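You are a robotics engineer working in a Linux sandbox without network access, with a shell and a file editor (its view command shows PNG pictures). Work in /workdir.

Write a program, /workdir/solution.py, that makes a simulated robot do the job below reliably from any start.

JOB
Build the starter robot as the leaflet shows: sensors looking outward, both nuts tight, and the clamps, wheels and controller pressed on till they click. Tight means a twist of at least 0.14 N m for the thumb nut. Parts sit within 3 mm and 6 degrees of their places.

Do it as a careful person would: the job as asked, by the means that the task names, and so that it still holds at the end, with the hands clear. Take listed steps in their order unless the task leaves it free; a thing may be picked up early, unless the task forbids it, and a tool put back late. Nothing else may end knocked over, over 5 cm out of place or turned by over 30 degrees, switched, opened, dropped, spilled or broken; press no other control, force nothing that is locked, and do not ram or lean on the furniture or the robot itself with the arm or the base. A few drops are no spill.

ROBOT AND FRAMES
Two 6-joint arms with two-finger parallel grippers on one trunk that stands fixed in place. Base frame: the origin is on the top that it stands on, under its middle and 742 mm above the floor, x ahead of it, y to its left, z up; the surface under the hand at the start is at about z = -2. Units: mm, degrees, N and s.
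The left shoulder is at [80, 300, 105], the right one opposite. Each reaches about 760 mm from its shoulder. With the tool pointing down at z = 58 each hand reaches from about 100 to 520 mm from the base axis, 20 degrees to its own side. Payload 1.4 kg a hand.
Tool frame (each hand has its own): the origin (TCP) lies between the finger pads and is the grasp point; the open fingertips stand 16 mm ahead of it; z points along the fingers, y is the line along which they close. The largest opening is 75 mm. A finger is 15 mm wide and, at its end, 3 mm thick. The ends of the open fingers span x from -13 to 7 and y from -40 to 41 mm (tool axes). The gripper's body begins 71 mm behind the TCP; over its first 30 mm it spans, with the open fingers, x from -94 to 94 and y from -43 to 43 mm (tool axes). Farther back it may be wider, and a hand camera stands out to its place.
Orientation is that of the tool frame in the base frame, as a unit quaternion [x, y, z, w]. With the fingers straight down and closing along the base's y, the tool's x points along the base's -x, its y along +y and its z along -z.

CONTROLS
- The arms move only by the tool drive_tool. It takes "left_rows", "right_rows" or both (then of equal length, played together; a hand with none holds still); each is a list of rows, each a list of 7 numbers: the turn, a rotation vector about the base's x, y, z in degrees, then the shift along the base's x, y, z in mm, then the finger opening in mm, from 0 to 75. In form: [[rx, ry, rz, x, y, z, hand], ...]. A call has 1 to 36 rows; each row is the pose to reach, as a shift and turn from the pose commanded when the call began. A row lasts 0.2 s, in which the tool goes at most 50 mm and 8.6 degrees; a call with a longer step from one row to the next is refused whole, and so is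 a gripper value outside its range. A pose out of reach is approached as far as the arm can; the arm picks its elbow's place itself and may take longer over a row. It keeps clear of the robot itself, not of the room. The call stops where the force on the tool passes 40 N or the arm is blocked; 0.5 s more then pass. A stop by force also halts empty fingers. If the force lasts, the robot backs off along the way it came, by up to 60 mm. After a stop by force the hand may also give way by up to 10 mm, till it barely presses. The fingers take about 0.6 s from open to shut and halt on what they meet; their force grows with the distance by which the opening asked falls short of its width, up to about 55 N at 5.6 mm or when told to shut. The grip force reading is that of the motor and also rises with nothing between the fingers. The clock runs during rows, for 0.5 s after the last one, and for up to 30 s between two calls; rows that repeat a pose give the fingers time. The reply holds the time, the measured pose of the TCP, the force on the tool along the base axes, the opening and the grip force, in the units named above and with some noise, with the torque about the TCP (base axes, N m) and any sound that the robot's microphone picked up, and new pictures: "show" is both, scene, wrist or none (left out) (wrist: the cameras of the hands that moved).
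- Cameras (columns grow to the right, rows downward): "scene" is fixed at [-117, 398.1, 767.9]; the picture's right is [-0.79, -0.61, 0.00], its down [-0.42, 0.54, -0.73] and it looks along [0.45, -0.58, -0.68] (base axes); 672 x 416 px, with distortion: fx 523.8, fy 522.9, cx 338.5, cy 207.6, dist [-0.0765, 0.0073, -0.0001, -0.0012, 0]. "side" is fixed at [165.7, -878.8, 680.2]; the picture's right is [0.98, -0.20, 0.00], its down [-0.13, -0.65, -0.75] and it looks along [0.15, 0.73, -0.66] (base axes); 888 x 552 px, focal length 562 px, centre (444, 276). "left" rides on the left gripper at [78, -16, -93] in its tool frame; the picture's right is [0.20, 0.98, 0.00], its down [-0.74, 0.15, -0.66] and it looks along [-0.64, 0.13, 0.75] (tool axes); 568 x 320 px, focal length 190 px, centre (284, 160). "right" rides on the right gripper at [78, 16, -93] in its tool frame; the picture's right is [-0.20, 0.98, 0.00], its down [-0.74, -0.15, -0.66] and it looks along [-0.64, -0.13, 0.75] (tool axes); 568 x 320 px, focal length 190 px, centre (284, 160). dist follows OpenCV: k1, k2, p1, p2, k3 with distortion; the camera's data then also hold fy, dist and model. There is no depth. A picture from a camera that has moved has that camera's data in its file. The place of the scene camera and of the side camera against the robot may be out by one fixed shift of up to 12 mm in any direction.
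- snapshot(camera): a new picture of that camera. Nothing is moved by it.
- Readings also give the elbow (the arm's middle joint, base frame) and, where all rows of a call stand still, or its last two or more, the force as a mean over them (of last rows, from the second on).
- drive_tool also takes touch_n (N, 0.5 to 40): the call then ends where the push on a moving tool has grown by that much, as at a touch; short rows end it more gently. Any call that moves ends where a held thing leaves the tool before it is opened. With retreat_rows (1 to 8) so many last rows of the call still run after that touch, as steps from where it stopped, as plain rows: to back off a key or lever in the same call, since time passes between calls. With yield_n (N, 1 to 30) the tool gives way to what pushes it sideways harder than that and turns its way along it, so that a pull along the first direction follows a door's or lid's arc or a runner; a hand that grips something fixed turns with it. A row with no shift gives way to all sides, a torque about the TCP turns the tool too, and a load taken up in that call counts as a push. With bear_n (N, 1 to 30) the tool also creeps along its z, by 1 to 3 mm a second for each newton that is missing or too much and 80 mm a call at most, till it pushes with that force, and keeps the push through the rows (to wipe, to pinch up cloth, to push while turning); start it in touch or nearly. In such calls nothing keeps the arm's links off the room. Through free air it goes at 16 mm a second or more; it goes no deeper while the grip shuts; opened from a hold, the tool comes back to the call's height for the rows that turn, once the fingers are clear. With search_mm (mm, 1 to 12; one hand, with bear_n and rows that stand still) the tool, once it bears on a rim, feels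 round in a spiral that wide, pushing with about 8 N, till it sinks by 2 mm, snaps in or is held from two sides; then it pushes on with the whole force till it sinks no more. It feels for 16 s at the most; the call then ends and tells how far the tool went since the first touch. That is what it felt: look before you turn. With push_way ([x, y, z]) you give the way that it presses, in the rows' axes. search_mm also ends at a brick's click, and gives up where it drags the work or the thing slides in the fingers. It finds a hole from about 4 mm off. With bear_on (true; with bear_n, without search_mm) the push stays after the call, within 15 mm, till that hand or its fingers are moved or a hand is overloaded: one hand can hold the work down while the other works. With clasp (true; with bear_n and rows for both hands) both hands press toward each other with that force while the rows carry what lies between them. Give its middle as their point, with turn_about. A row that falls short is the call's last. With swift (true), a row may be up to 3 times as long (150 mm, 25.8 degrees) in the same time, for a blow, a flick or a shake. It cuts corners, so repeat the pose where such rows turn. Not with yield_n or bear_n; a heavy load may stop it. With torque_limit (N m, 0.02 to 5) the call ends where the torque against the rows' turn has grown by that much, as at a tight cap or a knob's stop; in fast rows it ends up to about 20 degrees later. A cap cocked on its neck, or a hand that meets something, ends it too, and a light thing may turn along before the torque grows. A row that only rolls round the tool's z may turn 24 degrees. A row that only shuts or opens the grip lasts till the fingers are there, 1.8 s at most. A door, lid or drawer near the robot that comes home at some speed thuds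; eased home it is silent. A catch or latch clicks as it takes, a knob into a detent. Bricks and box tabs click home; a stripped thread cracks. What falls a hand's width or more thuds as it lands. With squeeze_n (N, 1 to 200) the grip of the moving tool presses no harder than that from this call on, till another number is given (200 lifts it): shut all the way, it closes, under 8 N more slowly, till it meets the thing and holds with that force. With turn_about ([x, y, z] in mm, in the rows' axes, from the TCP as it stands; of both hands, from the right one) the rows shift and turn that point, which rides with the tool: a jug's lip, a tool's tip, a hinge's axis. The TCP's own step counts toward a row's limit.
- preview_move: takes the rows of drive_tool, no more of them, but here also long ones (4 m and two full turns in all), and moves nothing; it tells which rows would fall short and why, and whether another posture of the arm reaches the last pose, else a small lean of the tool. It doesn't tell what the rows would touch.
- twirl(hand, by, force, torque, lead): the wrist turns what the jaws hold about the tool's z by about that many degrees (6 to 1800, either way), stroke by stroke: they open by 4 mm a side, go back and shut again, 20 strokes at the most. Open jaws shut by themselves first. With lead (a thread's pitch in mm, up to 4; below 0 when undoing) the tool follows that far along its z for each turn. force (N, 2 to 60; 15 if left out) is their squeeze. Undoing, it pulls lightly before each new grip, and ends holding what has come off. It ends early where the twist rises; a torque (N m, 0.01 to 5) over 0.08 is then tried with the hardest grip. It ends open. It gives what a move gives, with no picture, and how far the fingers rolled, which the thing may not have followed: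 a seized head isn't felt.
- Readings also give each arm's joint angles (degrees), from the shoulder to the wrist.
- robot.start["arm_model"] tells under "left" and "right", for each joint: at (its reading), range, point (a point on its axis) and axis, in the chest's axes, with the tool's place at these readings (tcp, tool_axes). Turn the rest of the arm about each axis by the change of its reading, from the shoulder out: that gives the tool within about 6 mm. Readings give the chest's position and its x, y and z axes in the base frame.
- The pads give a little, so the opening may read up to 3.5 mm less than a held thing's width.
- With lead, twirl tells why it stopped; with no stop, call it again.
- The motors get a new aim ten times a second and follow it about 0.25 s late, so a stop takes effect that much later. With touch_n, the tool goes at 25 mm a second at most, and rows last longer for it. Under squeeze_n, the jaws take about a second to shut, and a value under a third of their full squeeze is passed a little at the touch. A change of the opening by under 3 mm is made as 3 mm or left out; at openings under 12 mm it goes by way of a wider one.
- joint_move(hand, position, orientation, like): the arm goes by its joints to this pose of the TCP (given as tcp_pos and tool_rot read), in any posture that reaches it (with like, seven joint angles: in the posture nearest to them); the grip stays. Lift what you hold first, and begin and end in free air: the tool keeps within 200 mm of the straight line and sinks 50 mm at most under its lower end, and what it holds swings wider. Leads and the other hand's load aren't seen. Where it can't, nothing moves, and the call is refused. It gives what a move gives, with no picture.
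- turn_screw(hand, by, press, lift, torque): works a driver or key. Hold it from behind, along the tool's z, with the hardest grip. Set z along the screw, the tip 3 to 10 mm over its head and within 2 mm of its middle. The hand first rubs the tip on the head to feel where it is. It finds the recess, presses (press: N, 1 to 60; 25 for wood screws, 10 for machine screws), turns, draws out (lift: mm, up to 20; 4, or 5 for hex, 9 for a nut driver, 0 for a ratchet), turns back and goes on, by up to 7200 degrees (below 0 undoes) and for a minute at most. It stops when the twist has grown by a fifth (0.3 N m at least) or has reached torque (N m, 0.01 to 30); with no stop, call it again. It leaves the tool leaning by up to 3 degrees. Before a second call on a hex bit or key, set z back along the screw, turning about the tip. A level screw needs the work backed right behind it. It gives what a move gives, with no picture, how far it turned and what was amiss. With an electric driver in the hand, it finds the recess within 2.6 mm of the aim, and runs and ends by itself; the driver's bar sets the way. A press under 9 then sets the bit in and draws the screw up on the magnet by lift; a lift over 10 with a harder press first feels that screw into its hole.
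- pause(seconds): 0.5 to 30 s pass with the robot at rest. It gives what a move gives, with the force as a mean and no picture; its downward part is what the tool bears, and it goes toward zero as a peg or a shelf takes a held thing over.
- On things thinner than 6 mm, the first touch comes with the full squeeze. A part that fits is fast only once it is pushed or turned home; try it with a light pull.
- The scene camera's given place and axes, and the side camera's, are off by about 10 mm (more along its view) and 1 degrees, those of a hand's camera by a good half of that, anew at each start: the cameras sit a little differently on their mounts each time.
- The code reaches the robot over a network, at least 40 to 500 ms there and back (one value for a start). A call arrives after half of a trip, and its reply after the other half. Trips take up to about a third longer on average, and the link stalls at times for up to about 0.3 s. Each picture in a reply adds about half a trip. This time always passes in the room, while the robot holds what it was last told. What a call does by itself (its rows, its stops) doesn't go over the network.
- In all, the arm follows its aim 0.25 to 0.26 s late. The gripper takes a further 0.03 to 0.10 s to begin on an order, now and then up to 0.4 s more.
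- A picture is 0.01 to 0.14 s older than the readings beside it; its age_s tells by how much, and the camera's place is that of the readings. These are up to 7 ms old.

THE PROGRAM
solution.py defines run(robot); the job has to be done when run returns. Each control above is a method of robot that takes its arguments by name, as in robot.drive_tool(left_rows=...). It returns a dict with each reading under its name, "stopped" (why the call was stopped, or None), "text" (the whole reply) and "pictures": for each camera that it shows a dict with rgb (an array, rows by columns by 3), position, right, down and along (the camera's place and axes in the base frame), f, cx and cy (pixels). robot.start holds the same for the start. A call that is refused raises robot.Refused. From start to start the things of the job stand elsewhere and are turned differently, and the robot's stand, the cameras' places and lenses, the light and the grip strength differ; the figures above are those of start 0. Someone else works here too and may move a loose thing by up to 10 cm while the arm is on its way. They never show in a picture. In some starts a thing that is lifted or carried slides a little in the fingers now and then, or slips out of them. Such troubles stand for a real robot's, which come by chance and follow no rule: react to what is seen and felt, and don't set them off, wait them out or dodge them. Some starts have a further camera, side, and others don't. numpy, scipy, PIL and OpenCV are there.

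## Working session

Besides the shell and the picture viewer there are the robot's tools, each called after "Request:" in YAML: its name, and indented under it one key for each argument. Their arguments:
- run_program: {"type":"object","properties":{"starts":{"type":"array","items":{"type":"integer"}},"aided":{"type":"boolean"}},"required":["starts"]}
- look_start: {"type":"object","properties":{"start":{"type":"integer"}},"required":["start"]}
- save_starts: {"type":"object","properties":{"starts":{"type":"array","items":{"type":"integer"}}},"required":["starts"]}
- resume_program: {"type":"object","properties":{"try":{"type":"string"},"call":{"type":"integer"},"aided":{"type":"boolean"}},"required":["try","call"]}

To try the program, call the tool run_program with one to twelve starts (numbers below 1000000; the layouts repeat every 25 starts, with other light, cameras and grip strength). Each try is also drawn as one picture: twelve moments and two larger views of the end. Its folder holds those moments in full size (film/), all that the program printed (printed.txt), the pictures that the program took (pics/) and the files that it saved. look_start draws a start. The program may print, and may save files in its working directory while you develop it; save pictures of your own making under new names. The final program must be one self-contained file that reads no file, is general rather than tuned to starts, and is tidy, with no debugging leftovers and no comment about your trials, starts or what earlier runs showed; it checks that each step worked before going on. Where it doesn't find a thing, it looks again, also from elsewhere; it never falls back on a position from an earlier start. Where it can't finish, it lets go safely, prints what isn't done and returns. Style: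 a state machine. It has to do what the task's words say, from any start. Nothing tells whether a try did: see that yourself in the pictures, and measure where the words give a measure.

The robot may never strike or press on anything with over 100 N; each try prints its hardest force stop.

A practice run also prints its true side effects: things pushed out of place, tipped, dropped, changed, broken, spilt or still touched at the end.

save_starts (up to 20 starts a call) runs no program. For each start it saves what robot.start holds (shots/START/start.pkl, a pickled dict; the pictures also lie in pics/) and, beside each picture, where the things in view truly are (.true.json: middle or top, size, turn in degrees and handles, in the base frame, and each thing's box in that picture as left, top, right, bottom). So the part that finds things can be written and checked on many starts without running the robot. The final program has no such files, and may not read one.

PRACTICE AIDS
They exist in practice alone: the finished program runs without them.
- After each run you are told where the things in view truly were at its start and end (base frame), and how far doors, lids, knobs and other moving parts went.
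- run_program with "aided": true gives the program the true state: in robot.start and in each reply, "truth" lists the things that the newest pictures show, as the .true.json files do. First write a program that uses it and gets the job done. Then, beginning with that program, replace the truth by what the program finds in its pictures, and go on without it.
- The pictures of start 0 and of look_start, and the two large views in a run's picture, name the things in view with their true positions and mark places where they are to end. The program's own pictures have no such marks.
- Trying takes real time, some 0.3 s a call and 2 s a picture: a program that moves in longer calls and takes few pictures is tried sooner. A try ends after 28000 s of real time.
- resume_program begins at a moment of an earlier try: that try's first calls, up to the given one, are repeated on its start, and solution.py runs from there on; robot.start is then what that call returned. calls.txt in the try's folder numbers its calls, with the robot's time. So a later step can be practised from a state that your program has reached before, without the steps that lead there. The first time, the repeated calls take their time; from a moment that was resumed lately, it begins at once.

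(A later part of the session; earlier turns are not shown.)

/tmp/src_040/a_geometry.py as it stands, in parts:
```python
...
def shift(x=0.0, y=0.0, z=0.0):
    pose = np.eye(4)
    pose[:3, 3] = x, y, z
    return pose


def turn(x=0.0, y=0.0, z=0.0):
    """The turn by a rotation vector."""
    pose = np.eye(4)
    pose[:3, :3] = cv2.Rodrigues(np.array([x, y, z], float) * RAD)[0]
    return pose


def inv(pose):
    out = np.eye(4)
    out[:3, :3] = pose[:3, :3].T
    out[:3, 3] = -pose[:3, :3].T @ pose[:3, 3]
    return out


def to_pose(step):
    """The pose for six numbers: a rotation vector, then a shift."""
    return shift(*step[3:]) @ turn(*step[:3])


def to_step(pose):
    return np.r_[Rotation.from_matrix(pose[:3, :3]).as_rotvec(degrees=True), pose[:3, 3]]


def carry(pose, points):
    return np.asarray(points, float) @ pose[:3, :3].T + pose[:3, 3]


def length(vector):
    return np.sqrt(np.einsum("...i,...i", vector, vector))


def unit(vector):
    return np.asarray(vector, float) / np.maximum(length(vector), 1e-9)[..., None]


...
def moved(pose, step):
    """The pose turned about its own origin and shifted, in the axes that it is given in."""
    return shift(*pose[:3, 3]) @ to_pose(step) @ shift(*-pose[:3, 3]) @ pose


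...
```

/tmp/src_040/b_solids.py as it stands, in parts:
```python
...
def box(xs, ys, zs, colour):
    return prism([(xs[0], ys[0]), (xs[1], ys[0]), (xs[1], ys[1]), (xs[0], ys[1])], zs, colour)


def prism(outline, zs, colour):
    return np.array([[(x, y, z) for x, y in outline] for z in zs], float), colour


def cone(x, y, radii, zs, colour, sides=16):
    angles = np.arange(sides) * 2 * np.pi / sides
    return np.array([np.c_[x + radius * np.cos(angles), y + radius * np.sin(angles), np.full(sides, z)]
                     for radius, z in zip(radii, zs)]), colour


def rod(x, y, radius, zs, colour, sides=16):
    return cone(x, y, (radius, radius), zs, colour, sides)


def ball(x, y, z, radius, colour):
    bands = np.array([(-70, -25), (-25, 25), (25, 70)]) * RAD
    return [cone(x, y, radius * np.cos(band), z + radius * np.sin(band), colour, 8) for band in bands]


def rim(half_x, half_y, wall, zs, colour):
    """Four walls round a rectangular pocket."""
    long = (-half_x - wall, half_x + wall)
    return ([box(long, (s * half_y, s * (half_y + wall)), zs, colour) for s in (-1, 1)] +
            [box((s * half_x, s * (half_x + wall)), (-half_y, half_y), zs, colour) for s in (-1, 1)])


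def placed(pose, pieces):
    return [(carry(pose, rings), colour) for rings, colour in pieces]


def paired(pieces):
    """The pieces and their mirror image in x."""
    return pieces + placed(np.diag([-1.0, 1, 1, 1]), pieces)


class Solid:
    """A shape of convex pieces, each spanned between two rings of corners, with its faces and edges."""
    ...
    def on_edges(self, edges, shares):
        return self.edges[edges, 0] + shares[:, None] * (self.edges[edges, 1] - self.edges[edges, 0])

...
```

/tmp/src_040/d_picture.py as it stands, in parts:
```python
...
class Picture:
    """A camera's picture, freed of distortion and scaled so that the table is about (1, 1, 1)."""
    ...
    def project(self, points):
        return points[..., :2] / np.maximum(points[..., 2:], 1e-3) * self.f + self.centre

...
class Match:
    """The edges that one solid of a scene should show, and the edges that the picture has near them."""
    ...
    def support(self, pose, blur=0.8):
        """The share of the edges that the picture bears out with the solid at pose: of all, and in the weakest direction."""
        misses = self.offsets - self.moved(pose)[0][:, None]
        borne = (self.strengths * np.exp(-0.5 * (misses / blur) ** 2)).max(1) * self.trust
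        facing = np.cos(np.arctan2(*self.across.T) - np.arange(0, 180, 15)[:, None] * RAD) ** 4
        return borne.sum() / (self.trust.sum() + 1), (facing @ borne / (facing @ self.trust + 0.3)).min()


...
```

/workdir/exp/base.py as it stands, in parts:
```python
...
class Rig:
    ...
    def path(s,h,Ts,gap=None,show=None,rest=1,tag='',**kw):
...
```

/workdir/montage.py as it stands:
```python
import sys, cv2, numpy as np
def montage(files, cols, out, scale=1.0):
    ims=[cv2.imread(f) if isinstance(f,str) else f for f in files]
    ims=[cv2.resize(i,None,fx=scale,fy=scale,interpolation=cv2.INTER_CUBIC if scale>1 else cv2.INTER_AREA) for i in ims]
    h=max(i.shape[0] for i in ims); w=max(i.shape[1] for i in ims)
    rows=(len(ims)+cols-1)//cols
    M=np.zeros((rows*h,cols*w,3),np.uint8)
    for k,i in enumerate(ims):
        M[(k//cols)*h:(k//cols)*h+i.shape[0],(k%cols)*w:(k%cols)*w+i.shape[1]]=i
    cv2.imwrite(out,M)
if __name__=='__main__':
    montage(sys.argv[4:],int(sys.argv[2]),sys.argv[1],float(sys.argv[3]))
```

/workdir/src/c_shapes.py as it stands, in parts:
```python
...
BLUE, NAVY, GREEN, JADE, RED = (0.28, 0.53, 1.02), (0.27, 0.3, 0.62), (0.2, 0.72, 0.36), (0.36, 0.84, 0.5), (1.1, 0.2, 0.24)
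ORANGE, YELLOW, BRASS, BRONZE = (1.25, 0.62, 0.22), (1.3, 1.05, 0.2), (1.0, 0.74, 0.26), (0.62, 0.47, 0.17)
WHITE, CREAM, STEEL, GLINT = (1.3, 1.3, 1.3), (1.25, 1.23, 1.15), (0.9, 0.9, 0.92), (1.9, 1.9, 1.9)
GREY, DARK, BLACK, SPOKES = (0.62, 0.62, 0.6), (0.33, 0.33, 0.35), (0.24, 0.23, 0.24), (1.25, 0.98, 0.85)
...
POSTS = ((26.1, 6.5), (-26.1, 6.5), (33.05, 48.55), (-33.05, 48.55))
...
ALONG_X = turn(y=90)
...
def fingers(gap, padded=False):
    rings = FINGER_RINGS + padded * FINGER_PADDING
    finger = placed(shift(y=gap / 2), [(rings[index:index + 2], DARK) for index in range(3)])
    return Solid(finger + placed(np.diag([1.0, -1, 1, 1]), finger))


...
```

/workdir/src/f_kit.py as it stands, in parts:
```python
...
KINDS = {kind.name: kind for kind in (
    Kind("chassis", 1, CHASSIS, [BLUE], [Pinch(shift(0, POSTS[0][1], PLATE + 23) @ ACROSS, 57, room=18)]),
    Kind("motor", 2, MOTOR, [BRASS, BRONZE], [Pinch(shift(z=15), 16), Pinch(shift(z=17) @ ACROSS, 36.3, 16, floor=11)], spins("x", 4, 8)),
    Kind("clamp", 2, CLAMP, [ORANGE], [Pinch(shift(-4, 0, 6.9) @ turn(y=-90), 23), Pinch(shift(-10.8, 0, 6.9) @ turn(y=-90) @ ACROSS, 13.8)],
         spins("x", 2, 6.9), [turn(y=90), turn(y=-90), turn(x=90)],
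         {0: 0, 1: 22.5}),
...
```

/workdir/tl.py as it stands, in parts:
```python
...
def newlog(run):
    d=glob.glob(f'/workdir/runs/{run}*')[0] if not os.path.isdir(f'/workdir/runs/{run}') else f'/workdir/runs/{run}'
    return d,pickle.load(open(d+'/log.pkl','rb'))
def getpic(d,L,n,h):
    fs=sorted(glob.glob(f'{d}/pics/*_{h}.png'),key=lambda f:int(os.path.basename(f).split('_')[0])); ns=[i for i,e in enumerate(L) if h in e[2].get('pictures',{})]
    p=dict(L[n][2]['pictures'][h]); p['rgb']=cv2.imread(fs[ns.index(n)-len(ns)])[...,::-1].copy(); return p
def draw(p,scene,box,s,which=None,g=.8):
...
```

```bash
cd /workdir && cat > t_ba.py <<'E'
# t_ba.py : refit a shape from run logs
from tl import *
def controller(p):
    return Solid([box((-p['w'],p['w']),(-p['l'],p['l']),(p['z0'],p['z1']),NAVY),box((-p['hw'],p['hw']),(p['h0'],p['h1']),(p['z1'],p['hz']),STEEL),
      box((-p['uw'],p['uw']),(p['u0'],p['u1']),(p['z1'],p['uz']),WHITE),*paired([box((p['p0'],p['p1']),(p['q0'],p['q1']),(0,p['z0']),BRONZE)])])
P0=dict(w=10,l=18.5,z0=8.5,z1=10.1,hw=6.8,h0=-12.8,h1=4.5,hz=20,uw=4,u0=13,u1=18.8,uz=13.3,p0=7,p1=8.2,q0=-15,q1=15)
def collect(kind,runs,first=90):
    groups=[]
    for run in runs:
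        d,L=newlog(run); last=None
        for n,e in enumerate(L):
            lk=e[2].get('notes',{}).get('look')
            if not lk or n<first: continue
            T=[(P,s) for k,P,s in lk[3] if k==kind and s]; R=[P for k,P,s in lk[3] if k=='leaflet'][0]
            for P,s in T:
                W=inv(R)@P
                if s<.35 or abs(W[2,3])>1e-3 or W[2,2]<.9999: continue
                if last is None or n-last[0]>15 or lk[0]!=last[1] or length(W[:3,3]-last[2][:3,3])>3: groups.append((W,[]))
                last=(n,lk[0],W)
                if groups[-1][1] and length(inv(groups[-1][1][-1]['P'])[:3,3]-inv(P)[:3,3])<12: continue
                sc=[(KINDS[k].solid,Q) for k,Q,_ in lk[3] if Q is not P and k!='leaflet' and length(Q[:3,3]-P[:3,3])<130]+[(fingers(lk[1]),inv(lk[2]))]
                groups[-1][1].append(dict(key=(d,L,n,lk[0]),R=R,P=P,sc=sc,name=f'{run}:{n}'))
    return groups
def ba(make,p,groups,stages,sd=1.5):
    keys=list(p); p0=dict(p)
    for W,vs in groups:
        for v in vs: v['pic']=Picture(getpic(*v['key'])); v['T']=v['P']
    for reach,blur in stages:
        S=make(p); dS=[make({**p,k:p[k]+.01}) for k in keys]; K=len(keys)
        H=np.eye(K)/sd**2; g=H@np.array([p0[k]-p[k] for k in keys]); back=[]; sup=[]
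        for W,vs in groups:
            M=K+3+6*len(vs); A=np.zeros((M,M)); b=np.zeros(M); A[K:K+3,K:K+3]=np.eye(3)/25
            for i,v in enumerate(vs):
                sl=np.r_[np.arange(K),K+3+6*i+np.arange(6)]; T=v['T']
                m=Match(v['pic'],[(S,T)]+v['sc'],0,v['R'][:3,2],reach,.6)
                if m.count>8:
                    mv,slopes=m.moved(T); misses=m.offsets-mv[:,None]; sh=m.strengths*np.exp(-.5*(misses/blur)**2); sh*=(m.trust/(sh.sum(1)+.15)/(.7+blur**2))[:,None]
                    J=np.c_[np.array([((s.on_edges(m.edges,m.shares)-m.points)/.01*slopes[:,3:]).sum(1) for s in dS]).T,slopes]
                    A[np.ix_(sl,sl)]+=(J.T*sh.sum(1))@J; b[sl]+=J.T@(sh*misses).sum(1); sup.append(m.support(T)[0])
                J=np.c_[-np.eye(6)[:,[2,3,4]],np.eye(6)]; Wt=np.diag(1/np.array([.3,.3,.3,.5,.5,.6])**2); sl=np.r_[K+np.arange(3),K+3+6*i+np.arange(6)]
                A[np.ix_(sl,sl)]+=J.T@Wt@J; b[sl]+=J.T@Wt@to_step(inv(T)@v['R']@W)
            X=np.linalg.solve(A[K:,K:],np.c_[A[K:,:K],b[K:]]); H+=A[:K,:K]-A[:K,K:]@X[:,:K]; g+=b[:K]-A[:K,K:]@X[:,K]; back.append(X)
        dp=np.linalg.solve(H,g)
        for k,x in zip(keys,dp): p[k]+=x
        for X,(W,vs) in zip(back,groups):
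            x=X[:,K]-X[:,:K]@dp
            for i,v in enumerate(vs): v['T']=v['T']@to_pose(x[3+6*i:9+6*i])
        print(round(np.mean(sup),3),end=' ')
    print('\n',' '.join(f'{k}={p[k]:.2f}({s:.2f})' for k,s in zip(keys,np.sqrt(np.diag(np.linalg.inv(H))))))
if __name__=='__main__':
    runs=[os.path.basename(r) for r in sorted(glob.glob('runs/04[02]_*')+glob.glob('runs/039*'))]
    G=collect('controller',runs)
    spread=lambda g:np.ptp([unit(inv(v['P'])[:3,3]) for v in g[1]],axis=0).max()
    G=[g for g in G if len(g[1])>1]; G.sort(key=lambda g:min(length(v['P'][:3,3]) for v in g[1])-100*spread(g)); G=G[:40]
    print(len(G),sum(len(g[1]) for g in G))
    ba(controller,P0,G,[(5,1.5),(4,1),(4,1),(3,.7),(3,.7),(3,.6),(3,.6),(3,.5),(3,.5),(3,.5)])
    V=[v for g in G for v in g[1]]; V.sort(key=lambda v:unit(inv(v['P'])[:3,3])[2]+length(v['P'][:3,3])/400); S=controller(P0); ims=[]
    for v in V[:24:3]:
        u=np.rint(v['pic'].project(carry(v['T'],S.middle))).astype(int); r=27; x0=int(np.clip(u[0]-r,0,568-2*r)); y0=int(np.clip(u[1]-r,0,320-2*r))
        ims.append(draw(getpic(*v['key']),[(S,v['T'])],(x0,y0,x0+2*r,y0+2*r),5))
    montage(ims,4,'/tmp/m.png')
E
time python3 t_ba.py
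```

```text
40 318
0.347 0.466 0.504 0.519 0.531 0.538 0.542 0.544 0.544 0.546 
 w=10.57(0.01) l=19.16(0.01) z0=9.37(0.03) z1=9.52(0.03) hw=7.02(0.01) h0=-12.95(0.02) h1=5.12(0.02) hz=18.51(0.03) uw=4.03(0.02) u0=13.69(0.02) u1=19.55(0.04) uz=12.63(0.04) p0=6.91(0.03) p1=8.01(0.03) q0=-15.95(0.04) q1=14.29(0.04)
real	0m20.451s
user	0m18.756s
sys	0m1.056s
```

View /tmp/m.png

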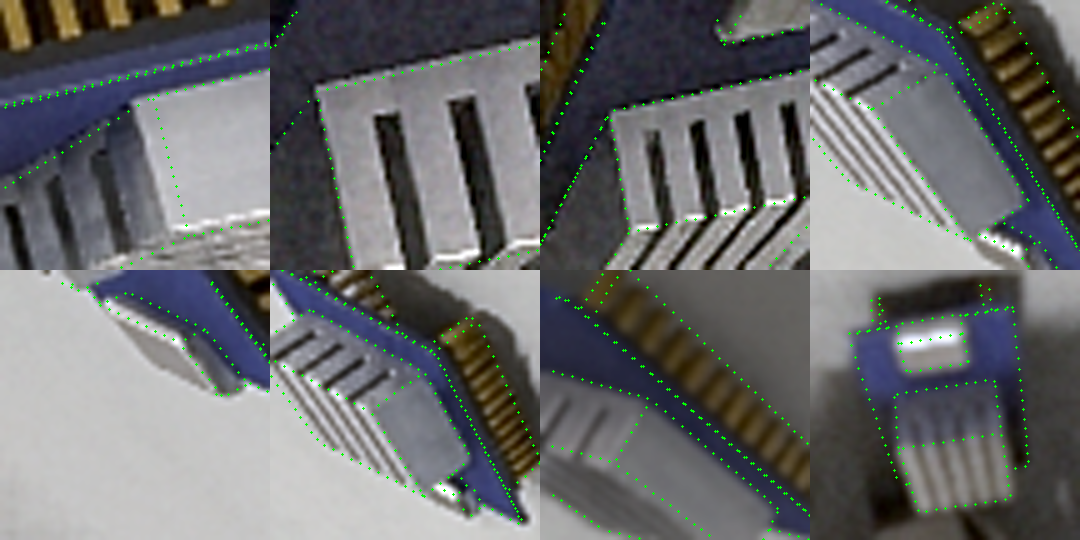

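```bash
cd /workdir && cat > t_tmp2.py <<'E'
from t_ba import *
def controller(p):
    return Solid([box((-p['w'],p['w']),(-p['l'],p['l']),(p['z0'],p['z0']+1.6),NAVY),box((-p['hw'],p['hw']),(p['h0'],p['h1']),(p['z0']+1.6,p['hz']),STEEL),
      box((-p['uw'],p['uw']),(p['u0'],p['u1']),(p['z0']+1.6,p['uz']),WHITE),*paired([box((p['p0'],p['p1']),(p['q0'],p['q1']),(0,p['pz']),BRONZE),
      box((p['b0'],p['b1']),(p['c0'],p['c1']),(p['pz'],p['z0']),BLACK)])])
P0=dict(w=10.5,l=19,z0=8.3,hw=7,h0=-13,h1=5,hz=19,uw=4,u0=13.7,u1=19.5,uz=12.7,p0=7,p1=8.2,q0=-15.2,q1=15.2,pz=6,b0=6.4,b1=8.9,c0=-15.3,c1=15.3)
runs=[os.path.basename(r) for r in sorted(glob.glob('runs/04[02]_*')+glob.glob('runs/039*'))]
G=collect('controller',runs)
spread=lambda g:np.ptp([unit(inv(v['P'])[:3,3]) for v in g[1]],axis=0).max()
G=[g for g in G if len(g[1])>1]; G.sort(key=lambda g:min(length(v['P'][:3,3]) for v in g[1])-100*spread(g)); G=G[:30]
ba(controller,P0,G,[(6,2),(5,1.5),(4,1),(4,1),(3,.7),(3,.7),(3,.6),(3,.6),(3,.5),(3,.5),(3,.5)])
V=[v for g in G for v in g[1]]; V.sort(key=lambda v:unit(inv(v['P'])[:3,3])[2]+length(v['P'][:3,3])/400); S=controller(P0); ims=[]
for v in [V[i] for i in (0,4,9,18)]:
    q=v['pic'].project(carry(v['T'],S.corners)); u=np.rint((q.min(0)+q.max(0))/2).astype(int); r=int(min(np.ptp(q,axis=0).max()/2+5,160)); x0=int(np.clip(u[0]-r,0,568-2*r)); y0=int(np.clip(u[1]-r,0,320-2*r))
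    ims.append(cv2.resize(draw(getpic(*v['key']),[(S,v['T'])],(x0,y0,x0+2*r,y0+2*r),225/r),(450,450))[::-1,::-1]); print(v['name'])
montage(ims,2,'/tmp/m.png')
E
python3 t_tmp2.py
```

```text
0.441 0.506 0.529 0.542 0.545 0.55 0.553 0.555 0.556 0.557 0.558 
 w=10.47(0.01) l=18.98(0.01) z0=8.09(0.03) hw=7.05(0.01) h0=-13.00(0.02) h1=5.10(0.02) hz=18.56(0.04) uw=4.04(0.02) u0=13.68(0.03) u1=19.51(0.04) uz=12.72(0.04) p0=7.07(0.05) p1=7.98(0.03) q0=-16.09(0.05) q1=14.21(0.05) pz=5.73(0.06) b0=6.39(0.27) b1=8.74(0.07) c0=-16.08(0.13) c1=14.40(0.09)
040_start1:456
039_start3:155
040_start8:357
040_start5:601
```

View /tmp/m.png

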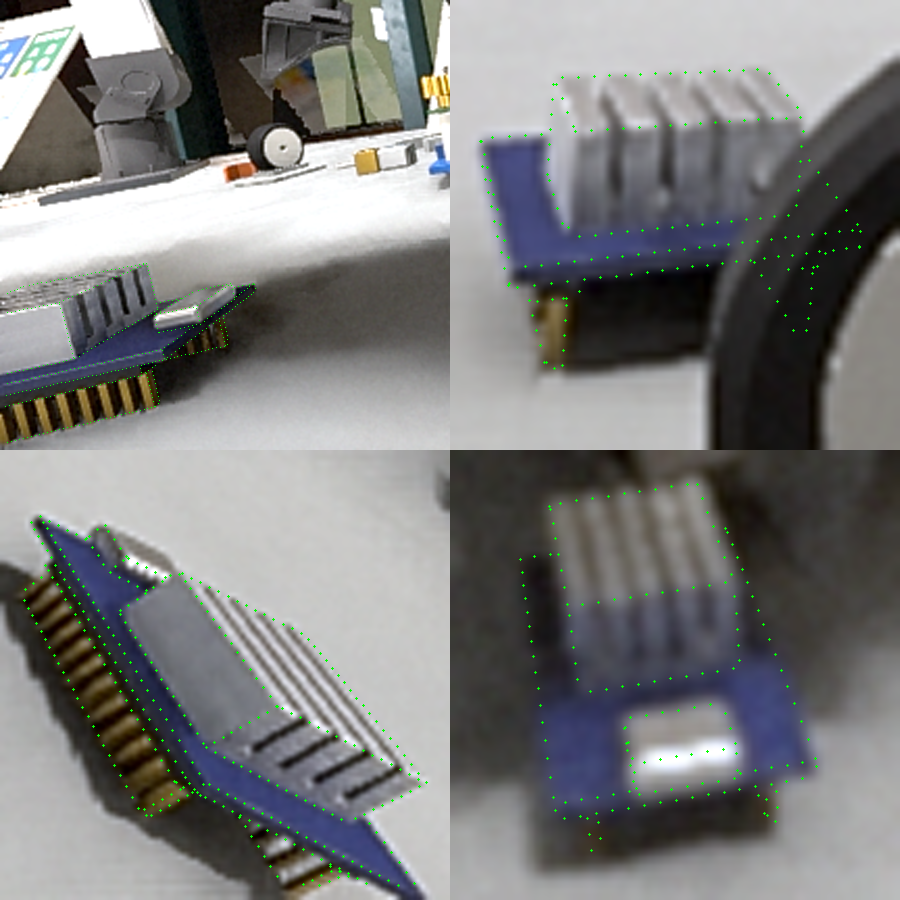

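```bash
cd /workdir && cat > t_ba2.py <<'E'
from t_ba import *
class D(dict):
    __getattr__=dict.__getitem__
def deck(p):
    p=D(p); t=p.z1
    return Solid([box((-p.w,p.w),(-p.l,p.l),(t-1.8,t),JADE),prism([(-p.tw,p.t0),(0,p.t1),(p.tw,p.t0)],(t,t+.02),WHITE),
      *paired([box((p.s0,p.s1),(p.y0,p.y1),(t,p.sz),BLACK),box((p.c0,p.c1),(p.d0,p.d1),(t,p.cz),DARK),rod(p.rx,p.ry,p.rr,(t,p.rz),STEEL,10),
        *[rod(x,y,r,(t,t+e),c,12) for x,y in ((p.ax,p.ay),(p.bx,p.by)) for r,e,c in ((p.R,.02,BRONZE),(p.r,.04,GREY))]])])
def chassis(p):
    p=D(p); P=p.P; A=p.A; SL=(shift(0,p.s0),shift(p.sx,p.sy)@turn(z=45),shift(-p.sx,p.sy)@turn(z=-45))
    return Solid(paired([rod(*POSTS[2],5,(0,P-3.5),DARK,6)])+placed(shift(z=P),[
    prism([(-p.w,p.l),(-p.w,p.k0),(-p.k1,-p.l),(p.k1,-p.l),(p.w,p.k0),(p.w,p.l)],(-p.th,0),BLUE),
    box((-p.m0,p.m0),(A-p.mo,A+p.mo),(0,p.mz),BLUE),*placed(shift(y=p.by),rim(p.bw,p.bl,p.bt,(0,p.bz),BLUE)),
    *[piece for slot in SL for piece in placed(slot,rim(p.sw,p.sl,p.st,(0,p.sz),BLUE))],
    *paired([*[box(xs,(A+side*p.mi,A+side*p.mo),(0,p.wz),BLUE) for xs in ((p.m0,p.m1),(p.m2,p.m4)) for side in (-1,1)],
       box((p.m3,p.m4),(A-p.mi,A+p.mi),(0,p.ez),BLUE),
       rod(p.px,p.py,p.pr,(0,p.pz-2),STEEL,10),cone(p.px,p.py,(p.pr,1.3),(p.pz-2,p.pz),STEEL,10),
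       rod(p.qx,p.qy,p.qr,(0,p.qz-2.3),STEEL,10),cone(p.qx,p.qy,(p.qr,1.5),(p.qz-2.3,p.qz),STEEL,10)])]))
def motor(p):
    p=D(p); return Solid(placed(shift(z=p.z)@ALONG_X,[box((-p.a,p.a),(-p.a,p.a),(-p.l,p.x0),BLACK),box((-p.b,p.b),(-p.b,p.b),(p.x0,p.x1),STEEL),box((-p.c,p.c),(-p.c,p.c),(p.x1,p.l),BRASS),rod(0,0,p.r,(p.l,p.x2),GLINT,8)]))
def sensor(p):
    p=D(p); return Solid([box((-p.a,p.a),(-p.b,p.b),(0,p.z0),BLACK),box((-p.w,p.w),(-p.t,p.t),(p.z0,p.z1),BLACK),box((.2-p.w,p.w-.2),(p.t,p.t+.2),(p.z0+.2,p.z1-.2),GREEN),*ball(p.x,p.y,p.z,p.r,RED),*ball(-p.x,p.y,p.z,p.r,WHITE)])
def clamp(p):
    p=D(p); return Solid([box((-p.l,p.x),(-p.o,p.o),(0,p.h),ORANGE),*[box((p.x,p.l),(s*p.i,s*p.o),(0,p.h),ORANGE) for s in (-1,1)]])
def battery(p):
    p=D(p); return Solid([box((-p.l,p.l),(-p.w,p.w),(0,p.h),YELLOW),box((-p.a,p.a),(-p.b,p.b),(p.h,p.h+.02),WHITE)])
def nut(p):
    p=D(p); return Solid([rod(0,0,p.r,(0,p.z),BRONZE),rod(0,0,p.R,(p.z,p.h),BRASS,20),rod(0,0,p.o,(p.h,p.h+.02),BLACK,12)])
def spacer(p):
    p=D(p); return Solid([rod(0,0,p.R,(0,p.h),CREAM),rod(0,0,p.r,(p.h,p.h+.02),GREY,12)])
PS=dict(deck=dict(w=41.9,l=27.9,z1=14,tw=5.5,t0=-20.2,t1=-26.8,s0=4.8,s1=10.4,y0=-17.4,y1=17.4,sz=21.6,c0=20.7,c1=32.8,d0=-6.9,d1=5.2,cz=15.1,rx=37.2,ry=-2,rr=2.5,rz=19.6,ax=26.1,ay=-21,bx=33.05,by=21.05,R=4.85,r=2.8),
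 chassis=dict(P=12.2,A=27.5,s0=-52.55,sx=32.05,sy=-42.5,w=45.9,l=59.5,k0=-43.5,k1=29.9,th=3.5,m0=5.75,m1=16.4,m2=31.6,m3=42.4,m4=45.5,mi=8.4,mo=11.1,mz=9.5,wz=6.8,ez=5.1,by=-17.45,bw=22.5,bl=11.5,bt=2.3,bz=4.3,sw=7.2,sl=2.75,st=2.6,sz=7.9,px=26.1,py=6.5,pr=2.2,pz=31,qx=33.05,qy=48.55,qr=2.4,qz=37.3),
 motor=dict(z=8,a=7.2,b=7.5,c=8,l=18.15,x0=-16.2,x1=3.4,x2=33,r=1.4),sensor=dict(a=7,b=2.5,z0=8,w=9,t=3.9,z1=28,x=4.5,y=-5.9,z=18.6,r=3.4),
 clamp=dict(l=9.4,x=-6.5,o=11.45,i=8.35,h=13.8),battery=dict(l=21.9,w=11,h=15,a=17,b=8),nut=dict(r=5.8,z=5.6,R=11,h=15,o=2.5),spacer=dict(R=6,h=23.9,r=2.9))
runs=[os.path.basename(r) for r in sorted(glob.glob('runs/04[02]_*')+glob.glob('runs/039*'))]
import functools,t_ba; t_ba.newlog=functools.cache(newlog)
for kind in sys.argv[1:]:
    G=collect(kind,runs,50)
    spread=lambda g:np.ptp([unit(inv(v['P'])[:3,3]) for v in g[1]],axis=0).max()
    G=[(W,vs[i:i+10]) for W,vs in G for i in range(0,len(vs),10)]
    G=[g for g in G if len(g[1])>1]; G.sort(key=lambda g:min(length(v['P'][:3,3]) for v in g[1])-100*spread(g)); G=G[:45]
    print(kind,sum(len(g[1]) for g in G)); p=PS[kind]; old=dict(p)
    ba(globals()[kind],p,G,[(4,1),(4,1),(3,.7),(3,.7),(3,.6),(3,.5),(3,.5),(3,.5)])
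    print('  changed:',' '.join(f'{k}:{old[k]}->{p[k]:.2f}' for k in p if abs(p[k]-old[k])>.2))
E
(python3 t_ba2.py deck motor sensor clamp battery nut spacer > /tmp/a.txt 2>&1 &  python3 t_ba2.py chassis > /tmp/b.txt 2>&1; wait); cat /tmp/a.txt /tmp/b.txt | sed 's/([0-9.]*)//g'
```

```text
deck 258
0.511 0.525 0.528 0.53 0.53 0.531 0.53 0.53 
 w=41.98 l=27.92 z1=14.04 tw=5.69 t0=-19.94 t1=-26.61 s0=4.78 s1=10.44 y0=-17.18 y1=17.63 sz=21.59 c0=21.60 c1=32.06 d0=-6.66 d1=5.28 cz=15.48 rx=37.20 ry=-1.82 rr=2.51 rz=19.61 ax=26.10 ay=-20.88 bx=33.08 by=21.27 R=4.74 r=2.79
  changed: t0:-20.2->-19.94 y0:-17.4->-17.18 y1:17.4->17.63 c0:20.7->21.60 c1:32.8->32.06 d0:-6.9->-6.66 cz:15.1->15.48 by:21.05->21.27
motor 242
0.485 0.585 0.597 0.605 0.608 0.61 0.611 0.611 
 z=8.04 a=6.88 b=7.10 c=7.64 l=17.81 x0=-16.40 x1=3.29 x2=32.67 r=1.04
  changed: a:7.2->6.88 b:7.5->7.10 c:8->7.64 l:18.15->17.81 x0:-16.2->-16.40 x2:33->32.67 r:1.4->1.04
sensor 230
0.515 0.618 0.631 0.64 0.643 0.644 0.645 0.645 
 a=6.98 b=2.35 z0=7.77 w=8.81 t=3.79 z1=26.81 x=4.40 y=-5.75 z=18.10 r=3.44
  changed: z0:8->7.77 z1:28->26.81 z:18.6->18.10
clamp 248
0.592 0.63 0.631 0.634 0.635 0.635 0.636 0.636 
 l=9.22 x=-6.64 o=11.41 i=8.42 h=13.55
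  changed: h:13.8->13.55
battery 179
0.704 0.751 0.751 0.752 0.752 0.752 0.753 0.752 
 l=22.11 w=11.10 h=14.31 a=17.26 b=8.14
  changed: l:21.9->22.11 h:15->14.31 a:17->17.26
nut 210
0.516 0.552 0.554 0.558 0.558 0.559 0.56 0.56 
 r=5.58 z=5.79 R=10.85 h=14.78 o=2.60
  changed: r:5.8->5.58 h:15->14.78
spacer 199
0.583 0.669 0.682 0.686 0.688 0.688 0.689 0.688 
 R=6.29 h=23.47 r=2.68
  changed: R:6->6.29 h:23.9->23.47 r:2.9->2.68
chassis 405
0.508 0.522 0.523 0.526 0.526 0.527 0.528 0.528 
 P=12.11 A=27.61 s0=-52.63 sx=32.13 sy=-42.56 w=45.97 l=59.54 k0=-43.52 k1=29.92 th=3.74 m0=5.64 m1=16.58 m2=31.53 m3=42.45 m4=45.67 mi=8.40 mo=11.13 mz=9.44 wz=6.69 ez=4.87 by=-17.44 bw=22.56 bl=11.52 bt=2.36 bz=4.15 sw=7.11 sl=2.65 st=2.77 sz=7.82 px=26.10 py=6.62 pr=2.42 pz=30.77 qx=33.08 qy=48.71 qr=2.45 qz=37.56
  changed: th:3.5->3.74 ez:5.1->4.87 pr:2.2->2.42 pz:31->30.77 qz:37.3->37.56
```

```bash
cd /workdir && cat src/j_plans.py
```

```text
# ------------------------------------------------------------------ choosing arms, grasps and places

LOOSE, HOVER = 3.0, 50.0
RELAY_COST = 12.0
FOOTPRINT = np.vstack([np.linspace(a, b, 9) for a, b in itertools.pairwise(
    [(30, -60, 0), (46, -44, 0), (59, 8, 0), (59, 48, 0), (46, 60, 0), (0, 60, 0), (-46, 60, 0), (-59, 48, 0), (-59, 8, 0), (-46, -44, 0), (-30, -60, 0), (30, -60, 0)])])
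ELBOW_ROOM = np.vstack([FOOTPRINT[::5], [(x, y, 0) for x in (-80, 80) for y in (5, 28, 50)]])
HULL_CORNERS = HAND_HULL.corners[ConvexHull(HAND_HULL.corners).vertices]


@dataclass(eq=False)
class Stance:
    """How an arm holds a part at a station: the grasp, the twin of the part that it is taken on, and the fingers' opening."""
    station: "Station"
    arm: Arm
    grasp: Grasp
    twin: np.ndarray
    gap: float
    cost: float = 0.0


class Station:
    """A pose of a part and the ways in which the arms can hold it there; their room is checked when they are asked for."""

    def __init__(self, room, kind, pose, obstacles, cost=0.0, seat=None, rest=None, lies=None):
        self.room, self.kind, self.pose, self.obstacles, self.checked = room, kind, pose, obstacles, {}
        self.seat, self.rest, self.lies = seat, rest, lies
        self.tools = (pose @ np.array(kind.twins))[None] @ np.array([grasp.tool for grasp in kind.grasps])[:, None]
        self.hovers, self.way_in = self.tools @ shift(z=-HOVER), shift(z=12)
        lean = np.arccos(np.clip(-self.tools[..., 2, 2], -1, 1)) / RAD
        cost = cost + (lean / (11 if seat else kind.easy_tilt)) ** 2 + np.array([grasp.pinch.cost / 2 for grasp in kind.grasps])[:, None]
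        cost = cost + room.dice.uniform(0, 4 * room.setbacks, cost.shape)
        if seat:
            chassis = pose @ inv(seat.pose)
            self.hovers = shift(*chassis[:3, :3] @ seat.way * (seat.entry + 3) + (0, 0, 25)) @ self.tools
            self.tools = shift(*chassis[:3, :3] @ seat.way * seat.short) @ self.tools
            self.way_in = shift(*chassis[:3, :3] @ seat.way * (seat.entry + 7 - seat.short))
            cost = cost + 1 - self.tools[..., :2, 0] @ unit(chassis[:2, 3] - pose[:2, 3])
        height = (self.tools[..., 2, :3] @ HULL_CORNERS.T).min(-1) + self.tools[..., 2, 3] - room.world.table
        self.costs = []
        for arm in room.arms:
            off = room.world.state[FIRST[arm.hand] + OFFSETS]
            spare = np.minimum(*(joint_room(inverse(arm.hand, tools) - off) for tools in (self.tools, self.hovers)))
            crowded = np.maximum(320 - length(pose[:2, 3] - BASE[room.other(arm).hand][:2]), 0) / 6
            self.costs.append(np.where((spare > 4) & (lean < (3 if seat and seat.hold == "thread" else 62)) & (height > 2), cost + crowded + np.maximum(16 - spare, 0) ** 2 / 40, np.inf))
        self.bounds = np.min(self.costs, axis=2)

    def surcharge(self, costs):
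        """Adds to what each arm's stances cost."""
        self.costs = [old + new for old, new in zip(self.costs, costs)]
        self.bounds = np.min(self.costs, axis=2)

    def best(self, side, index):
        """The cheapest stance with room for this arm and grasp, or None."""
        if (side, index) not in self.checked:
            arm, grasp, costs = self.room.arms[side], self.kind.grasps[index], self.costs[side][index]
            pinch, best = grasp.pinch, None
            rooms = {LOOSE: 0} if self.seat else {pinch.room: 0, pinch.room / 2: pinch.room / 2}
            for twin, (room, extra) in itertools.product(np.argsort(costs), rooms.items()):
                if costs[twin] + extra >= (best.cost if best else np.inf):
                    continue
                tool, hover = self.room.over_floor(self.tools[index, twin], pinch), self.hovers[index, twin]
                spare = AMPLE if tool[2, 3] - self.tools[index, twin, 2, 3] < 5 else -1
                for pose in (tool, between(tool, hover, 0.3), hover, self.way_in @ tool):
                    spare = min(spare, self.room.clearance(arm, pose, pinch.width + room, self.obstacles)) if spare > -1 else spare
                cost = costs[twin] + extra + 6 * max(1.5 - spare, 0)
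                if spare > (-0.5 if self.seat else 0.5) and cost < (best.cost if best else np.inf):
                    best = Stance(self, arm, grasp, self.kind.twins[twin], pinch.width + room, cost)
            self.checked[side, index] = best
            self.bounds[side, index] = best.cost if best else np.inf
        return self.checked[side, index]


class InHand:
    """Stands for the station of a part that an arm holds already."""

    def __init__(self, arm):
        self.bounds = np.full((len(HANDS), len(arm.held.kind.grasps)), np.inf)
        misses = [length(to_step(arm.held.offset @ grasp.tool)) for grasp in arm.held.kind.grasps]
        key = HANDS.index(arm.hand), np.argmin(misses)
        self.bounds[key], self.checked = 0, {key: Stance(self, arm, arm.grasp, SAME, 0)}

    def best(self, side, index):
        return self.checked[side, index]


def carry_costs(heres, theres):
    """The least that it can cost to carry a part from each of some stations to each of others."""
    bounds = np.array([there.bounds for there in theres]).reshape(len(theres), -1)
    return np.array([(here.bounds.ravel() + bounds).min(1) for here in heres])


def settle(here, there):
    """The two stances that seem cheapest for a carry, or None if they had yet to be checked."""
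    key = np.unravel_index((here.bounds + there.bounds).argmin(), here.bounds.shape)
    if key in here.checked and key in there.checked:
        return here.best(*key), there.best(*key)
    if here.best(*key):
        there.best(*key)
    return None


def first_carry(starts, goals, relays=(), stops=0):
    """The cost and the first two stances of the cheapest way from a start to a goal with so many stops at relays."""
    legs = list(zip([starts] + [[take for _, take in relays]] * stops, [[put for put, _ in relays]] * stops + [goals]))
    while starts and goals and (relays or not stops):
        totals, sources = np.zeros(len(starts)), []
        for heres, theres in legs:
            costs = totals[:, None] + carry_costs(heres, theres)
            totals = costs.min(0)
            sources.append(costs.argmin(0))
        if np.isinf(totals.min()):
            break
        index, carries = totals.argmin(), []
        for (heres, theres), source in zip(legs[::-1], sources[::-1]):
            carries.append(settle(heres[source[index]], theres[index]))
            index = source[index]
        if all(carries):
            return totals.min(), carries[-1]
    return np.inf, None


def awkwardness(chassis):
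    """How badly the chassis stands for one hand to work on its rear while the other holds its front."""
    rear, front, costs = carry(chassis, (0, 45, 0))[:2], carry(chassis, (0, -17, 0))[:2], []
    for worker, helper in itertools.permutations(BASE[hand][:2] for hand in HANDS):
        strains = np.maximum(np.abs([length(rear - worker) - 320, length(front - helper) - 440]) - (60, 90), 0) / 25
        facing = np.arccos(np.clip(unit(front - rear) @ unit(unit(helper - front) + unit(rear - worker)), -1, 1)) / RAD
        costs.append(strains @ strains + (facing / 20) ** 2)
    return min(costs)


class Planner(Surveyor):
    @property
    def chassis(self):
        return self.all_of(KINDS["chassis"])[0]

    def over_floor(self, tool, pinch):
        """The tool's pose, raised as far as its fingertips need to clear the floor of the pinch."""
        lowest = carry(tool, finger_shape(round(pinch.gap))[0].corners)[:, 2].min()
        return shift(z=max(self.world.table + pinch.floor - lowest, 0)) @ tool

    def room_at(self, points, *ignored):
        """How far each of these points on the table is from the nearest thing."""
        outlines = [carry(pose, kind.skeleton) for kind, pose in self.obstacles(*ignored)]
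        outlines += [FOOTED.skeleton(15), CELLS[self.unexplained() > 0.25]]
        behind = carry(inv(self.pose(self.leaflet)), points)[:, 1] > -30
        return KDTree(np.vstack(outlines)[:, :2]).query(points[:, :2])[0] * (self.kit_area(points) > 0.4) * ~behind

    def free_spots(self, kind, *ignored):
        """Roomy places that were seen to be bare and that one arm or both reach well, each with a cost."""
        room = self.room_at(CELLS, *ignored) - kind.solid.radius
        strain = [(np.maximum(np.abs(length(CELLS[:, :2] - BASE[hand][:2]) - 330) - 70, 0) / 50) ** 2 for hand in HANDS]
        cost = np.where(room > 18, (np.maximum(70 - room, 0) / 25) ** 2 + 30 * np.maximum(0.8 - self.shown, 0), np.inf)
        cost += length(CELLS - self.middle(self.chassis)) / 150
        spots = {}
        for wanted in (*strain, sum(strain)):
            total = cost + wanted
            for _ in range(3):
                spots[total.argmin()] = cost[total.argmin()]
                total = np.where(length(CELLS - CELLS[total.argmin()]) < 60, np.inf, total)
        return [(CELLS[index], cost) for index, cost in spots.items()]

    def relays(self, kind, *ignored):
        """Pairs of stations at which a part can be put down, if need be leaning so that it tips upright, and taken again."""
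        obstacles, pairs = self.obstacles(*ignored), []
        for ((x, y, _), cost), (rest, leans) in itertools.product(self.free_spots(kind, *ignored), kind.stands()):
            for yaw in np.arange(0, kind.period(rest), 45):
                lies = shift(x, y, self.world.table) @ turn(z=yaw) @ rest
                take = Station(self, kind, lies, obstacles)
                for lean in leans:
                    pose = lies @ turn(*lean)
                    pose = shift(z=self.world.table - carry(pose, kind.solid.corners)[:, 2].min()) @ pose
                    pairs.append((Station(self, kind, pose, obstacles, RELAY_COST + cost + (length(lean) / 9) ** 2, rest=rest, lies=lies), take))
        return pairs

    def seat_stations(self, seats):
        """The stations of those seats to which nothing on the table bars the way."""
        chassis, others = self.pose(self.chassis), self.obstacles(self.chassis, *self.fitted)

        def free(seat):
            poses = [chassis @ shift(*np.multiply(seat.way, height)) @ seat.pose for height in (2, seat.entry, seat.entry + 9)]
            return all(gap_between((seat.kind.solid, seat.kind.skeleton), (kind.solid, kind.skeleton), inv(pose) @ other) > 4
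                       for pose in poses for kind, other in others)

        return [Station(self, seat.kind, chassis @ seat.pose, self.obstacles(), seat=seat) for seat in seats if free(seat)]

    def plan_slide(self):
        """The part by which to slide the chassis over the table to a handier pose, and the stances at both ends."""
        handle = next((thing for thing in self.fitted if thing.kind is KINDS["deck"]), self.chassis)
        built, start = [self.chassis, *self.fitted], self.pose(self.chassis)
        offset, steps = inv(start) @ self.pose(handle), np.arange(-150, 151, 15)
        moves = [(shift(x, y) @ start @ turn(z=yaw), np.hypot(x, y) / 60 + abs(yaw) / 90)
                 for x in steps for y in steps for yaw in range(-105, 106, 15) if np.hypot(x, y) + abs(yaw) >= 30]
        rooms = self.room_at(np.vstack([carry(pose, ELBOW_ROOM) for pose, _ in moves]), *built).reshape(len(moves), -1).min(1)
        costs = [cost + awkwardness(pose) + max(25 - room, 0) ** 2 / 30 for (pose, cost), room in zip(moves, rooms)]
        moves = [(costs[index], moves[index][0]) for index in np.argsort(costs)]
        moves = moves[:200] + moves[200:3000:6]
        swept = [carry(between(start, pose, share), FOOTPRINT) for _, pose in moves for share in np.linspace(0, 1, 9)]
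        rooms = self.room_at(np.reshape(swept, (-1, 3)), *built).reshape(-1, 9, len(FOOTPRINT)).min(2)
        tight = np.maximum(np.minimum(rooms[:, 0], 16) - rooms.min(1), 0) ** 2 / 12 + 4 * (rooms[:, 1:] < 4).sum(1) ** 2
        obstacles = self.obstacles(*built)
        goals = [Station(self, handle.kind, moves[index][1] @ offset, obstacles, moves[index][0] + tight[index])
                 for index in np.argsort([cost for cost, _ in moves] + tight)[:120]]
        here = Station(self, handle.kind, start @ offset, self.obstacles(handle))
        here.surcharge([np.inf if arm.held else 0 for arm in self.arms])
        stances = first_carry([here], goals)[1]
        if not stances:
            raise Trouble("the chassis cannot be brought to a handier place")
        log("slide", stances[0].arm.hand, apart(start, stances[1].station.pose @ inv(offset)), round(awkwardness(start)), round(awkwardness(stances[1].station.pose @ inv(offset))), round(stances[1].cost))
        return handle, *stances

    def stance_at(self, kind, pose, *ignored):
        """The best stance for taking hold of a part at this pose."""
        station = Station(self, kind, pose, self.obstacles(*ignored))
        stances = first_carry([station], [station])[1]
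        if not stances:
            raise Awkward(f"no hand gets at the {kind.name}")
        return stances[0]

    def plan_rest(self, arm):
        """The stance in which to put down what an arm holds."""
        stances = first_carry([InHand(arm)], [put for put, _ in self.relays(arm.held.kind)])[1]
        if not stances:
            raise Trouble(f"there is no place to put the {arm.held.kind.name}")
        return stances[1]

    def plan(self, seats):
        """The part to take next for one of these seats, and the stances to take it and to put it."""
        kind = seats[0].kind
        starts = ({InHand(arm): arm.held for arm in self.arms if arm.held} or
                  {Station(self, kind, self.pose(thing), self.obstacles(thing), 5 * (not thing.sure)): thing
                   for thing in self.all_of(kind) if self.loose(thing)})
        goals, relays = self.seat_stations(seats), None
        if not first_carry(goals, goals)[1]:
            raise Awkward(f"no hand gets at the place of the {kind.name}")
        cost, stances = first_carry(list(starts), goals)
        for stops in (1, 2, 3):
            if cost > (RELAY_COST + 8) * stops ** 2:
                relays = relays or self.relays(kind)
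                cost, stances = min((cost, stances), first_carry(list(starts), goals, relays, stops), key=lambda way: way[0])
        if not stances:
            raise Trouble(f"no {kind.name} can be brought to its place")
        log("plan", kind.name, round(cost), stances[0].arm.hand, self.middle(starts[stances[0].station])[:2], stances[1].station.pose[:2, 3], tilts(stances))
        return starts[stances[0].station], *stances
```

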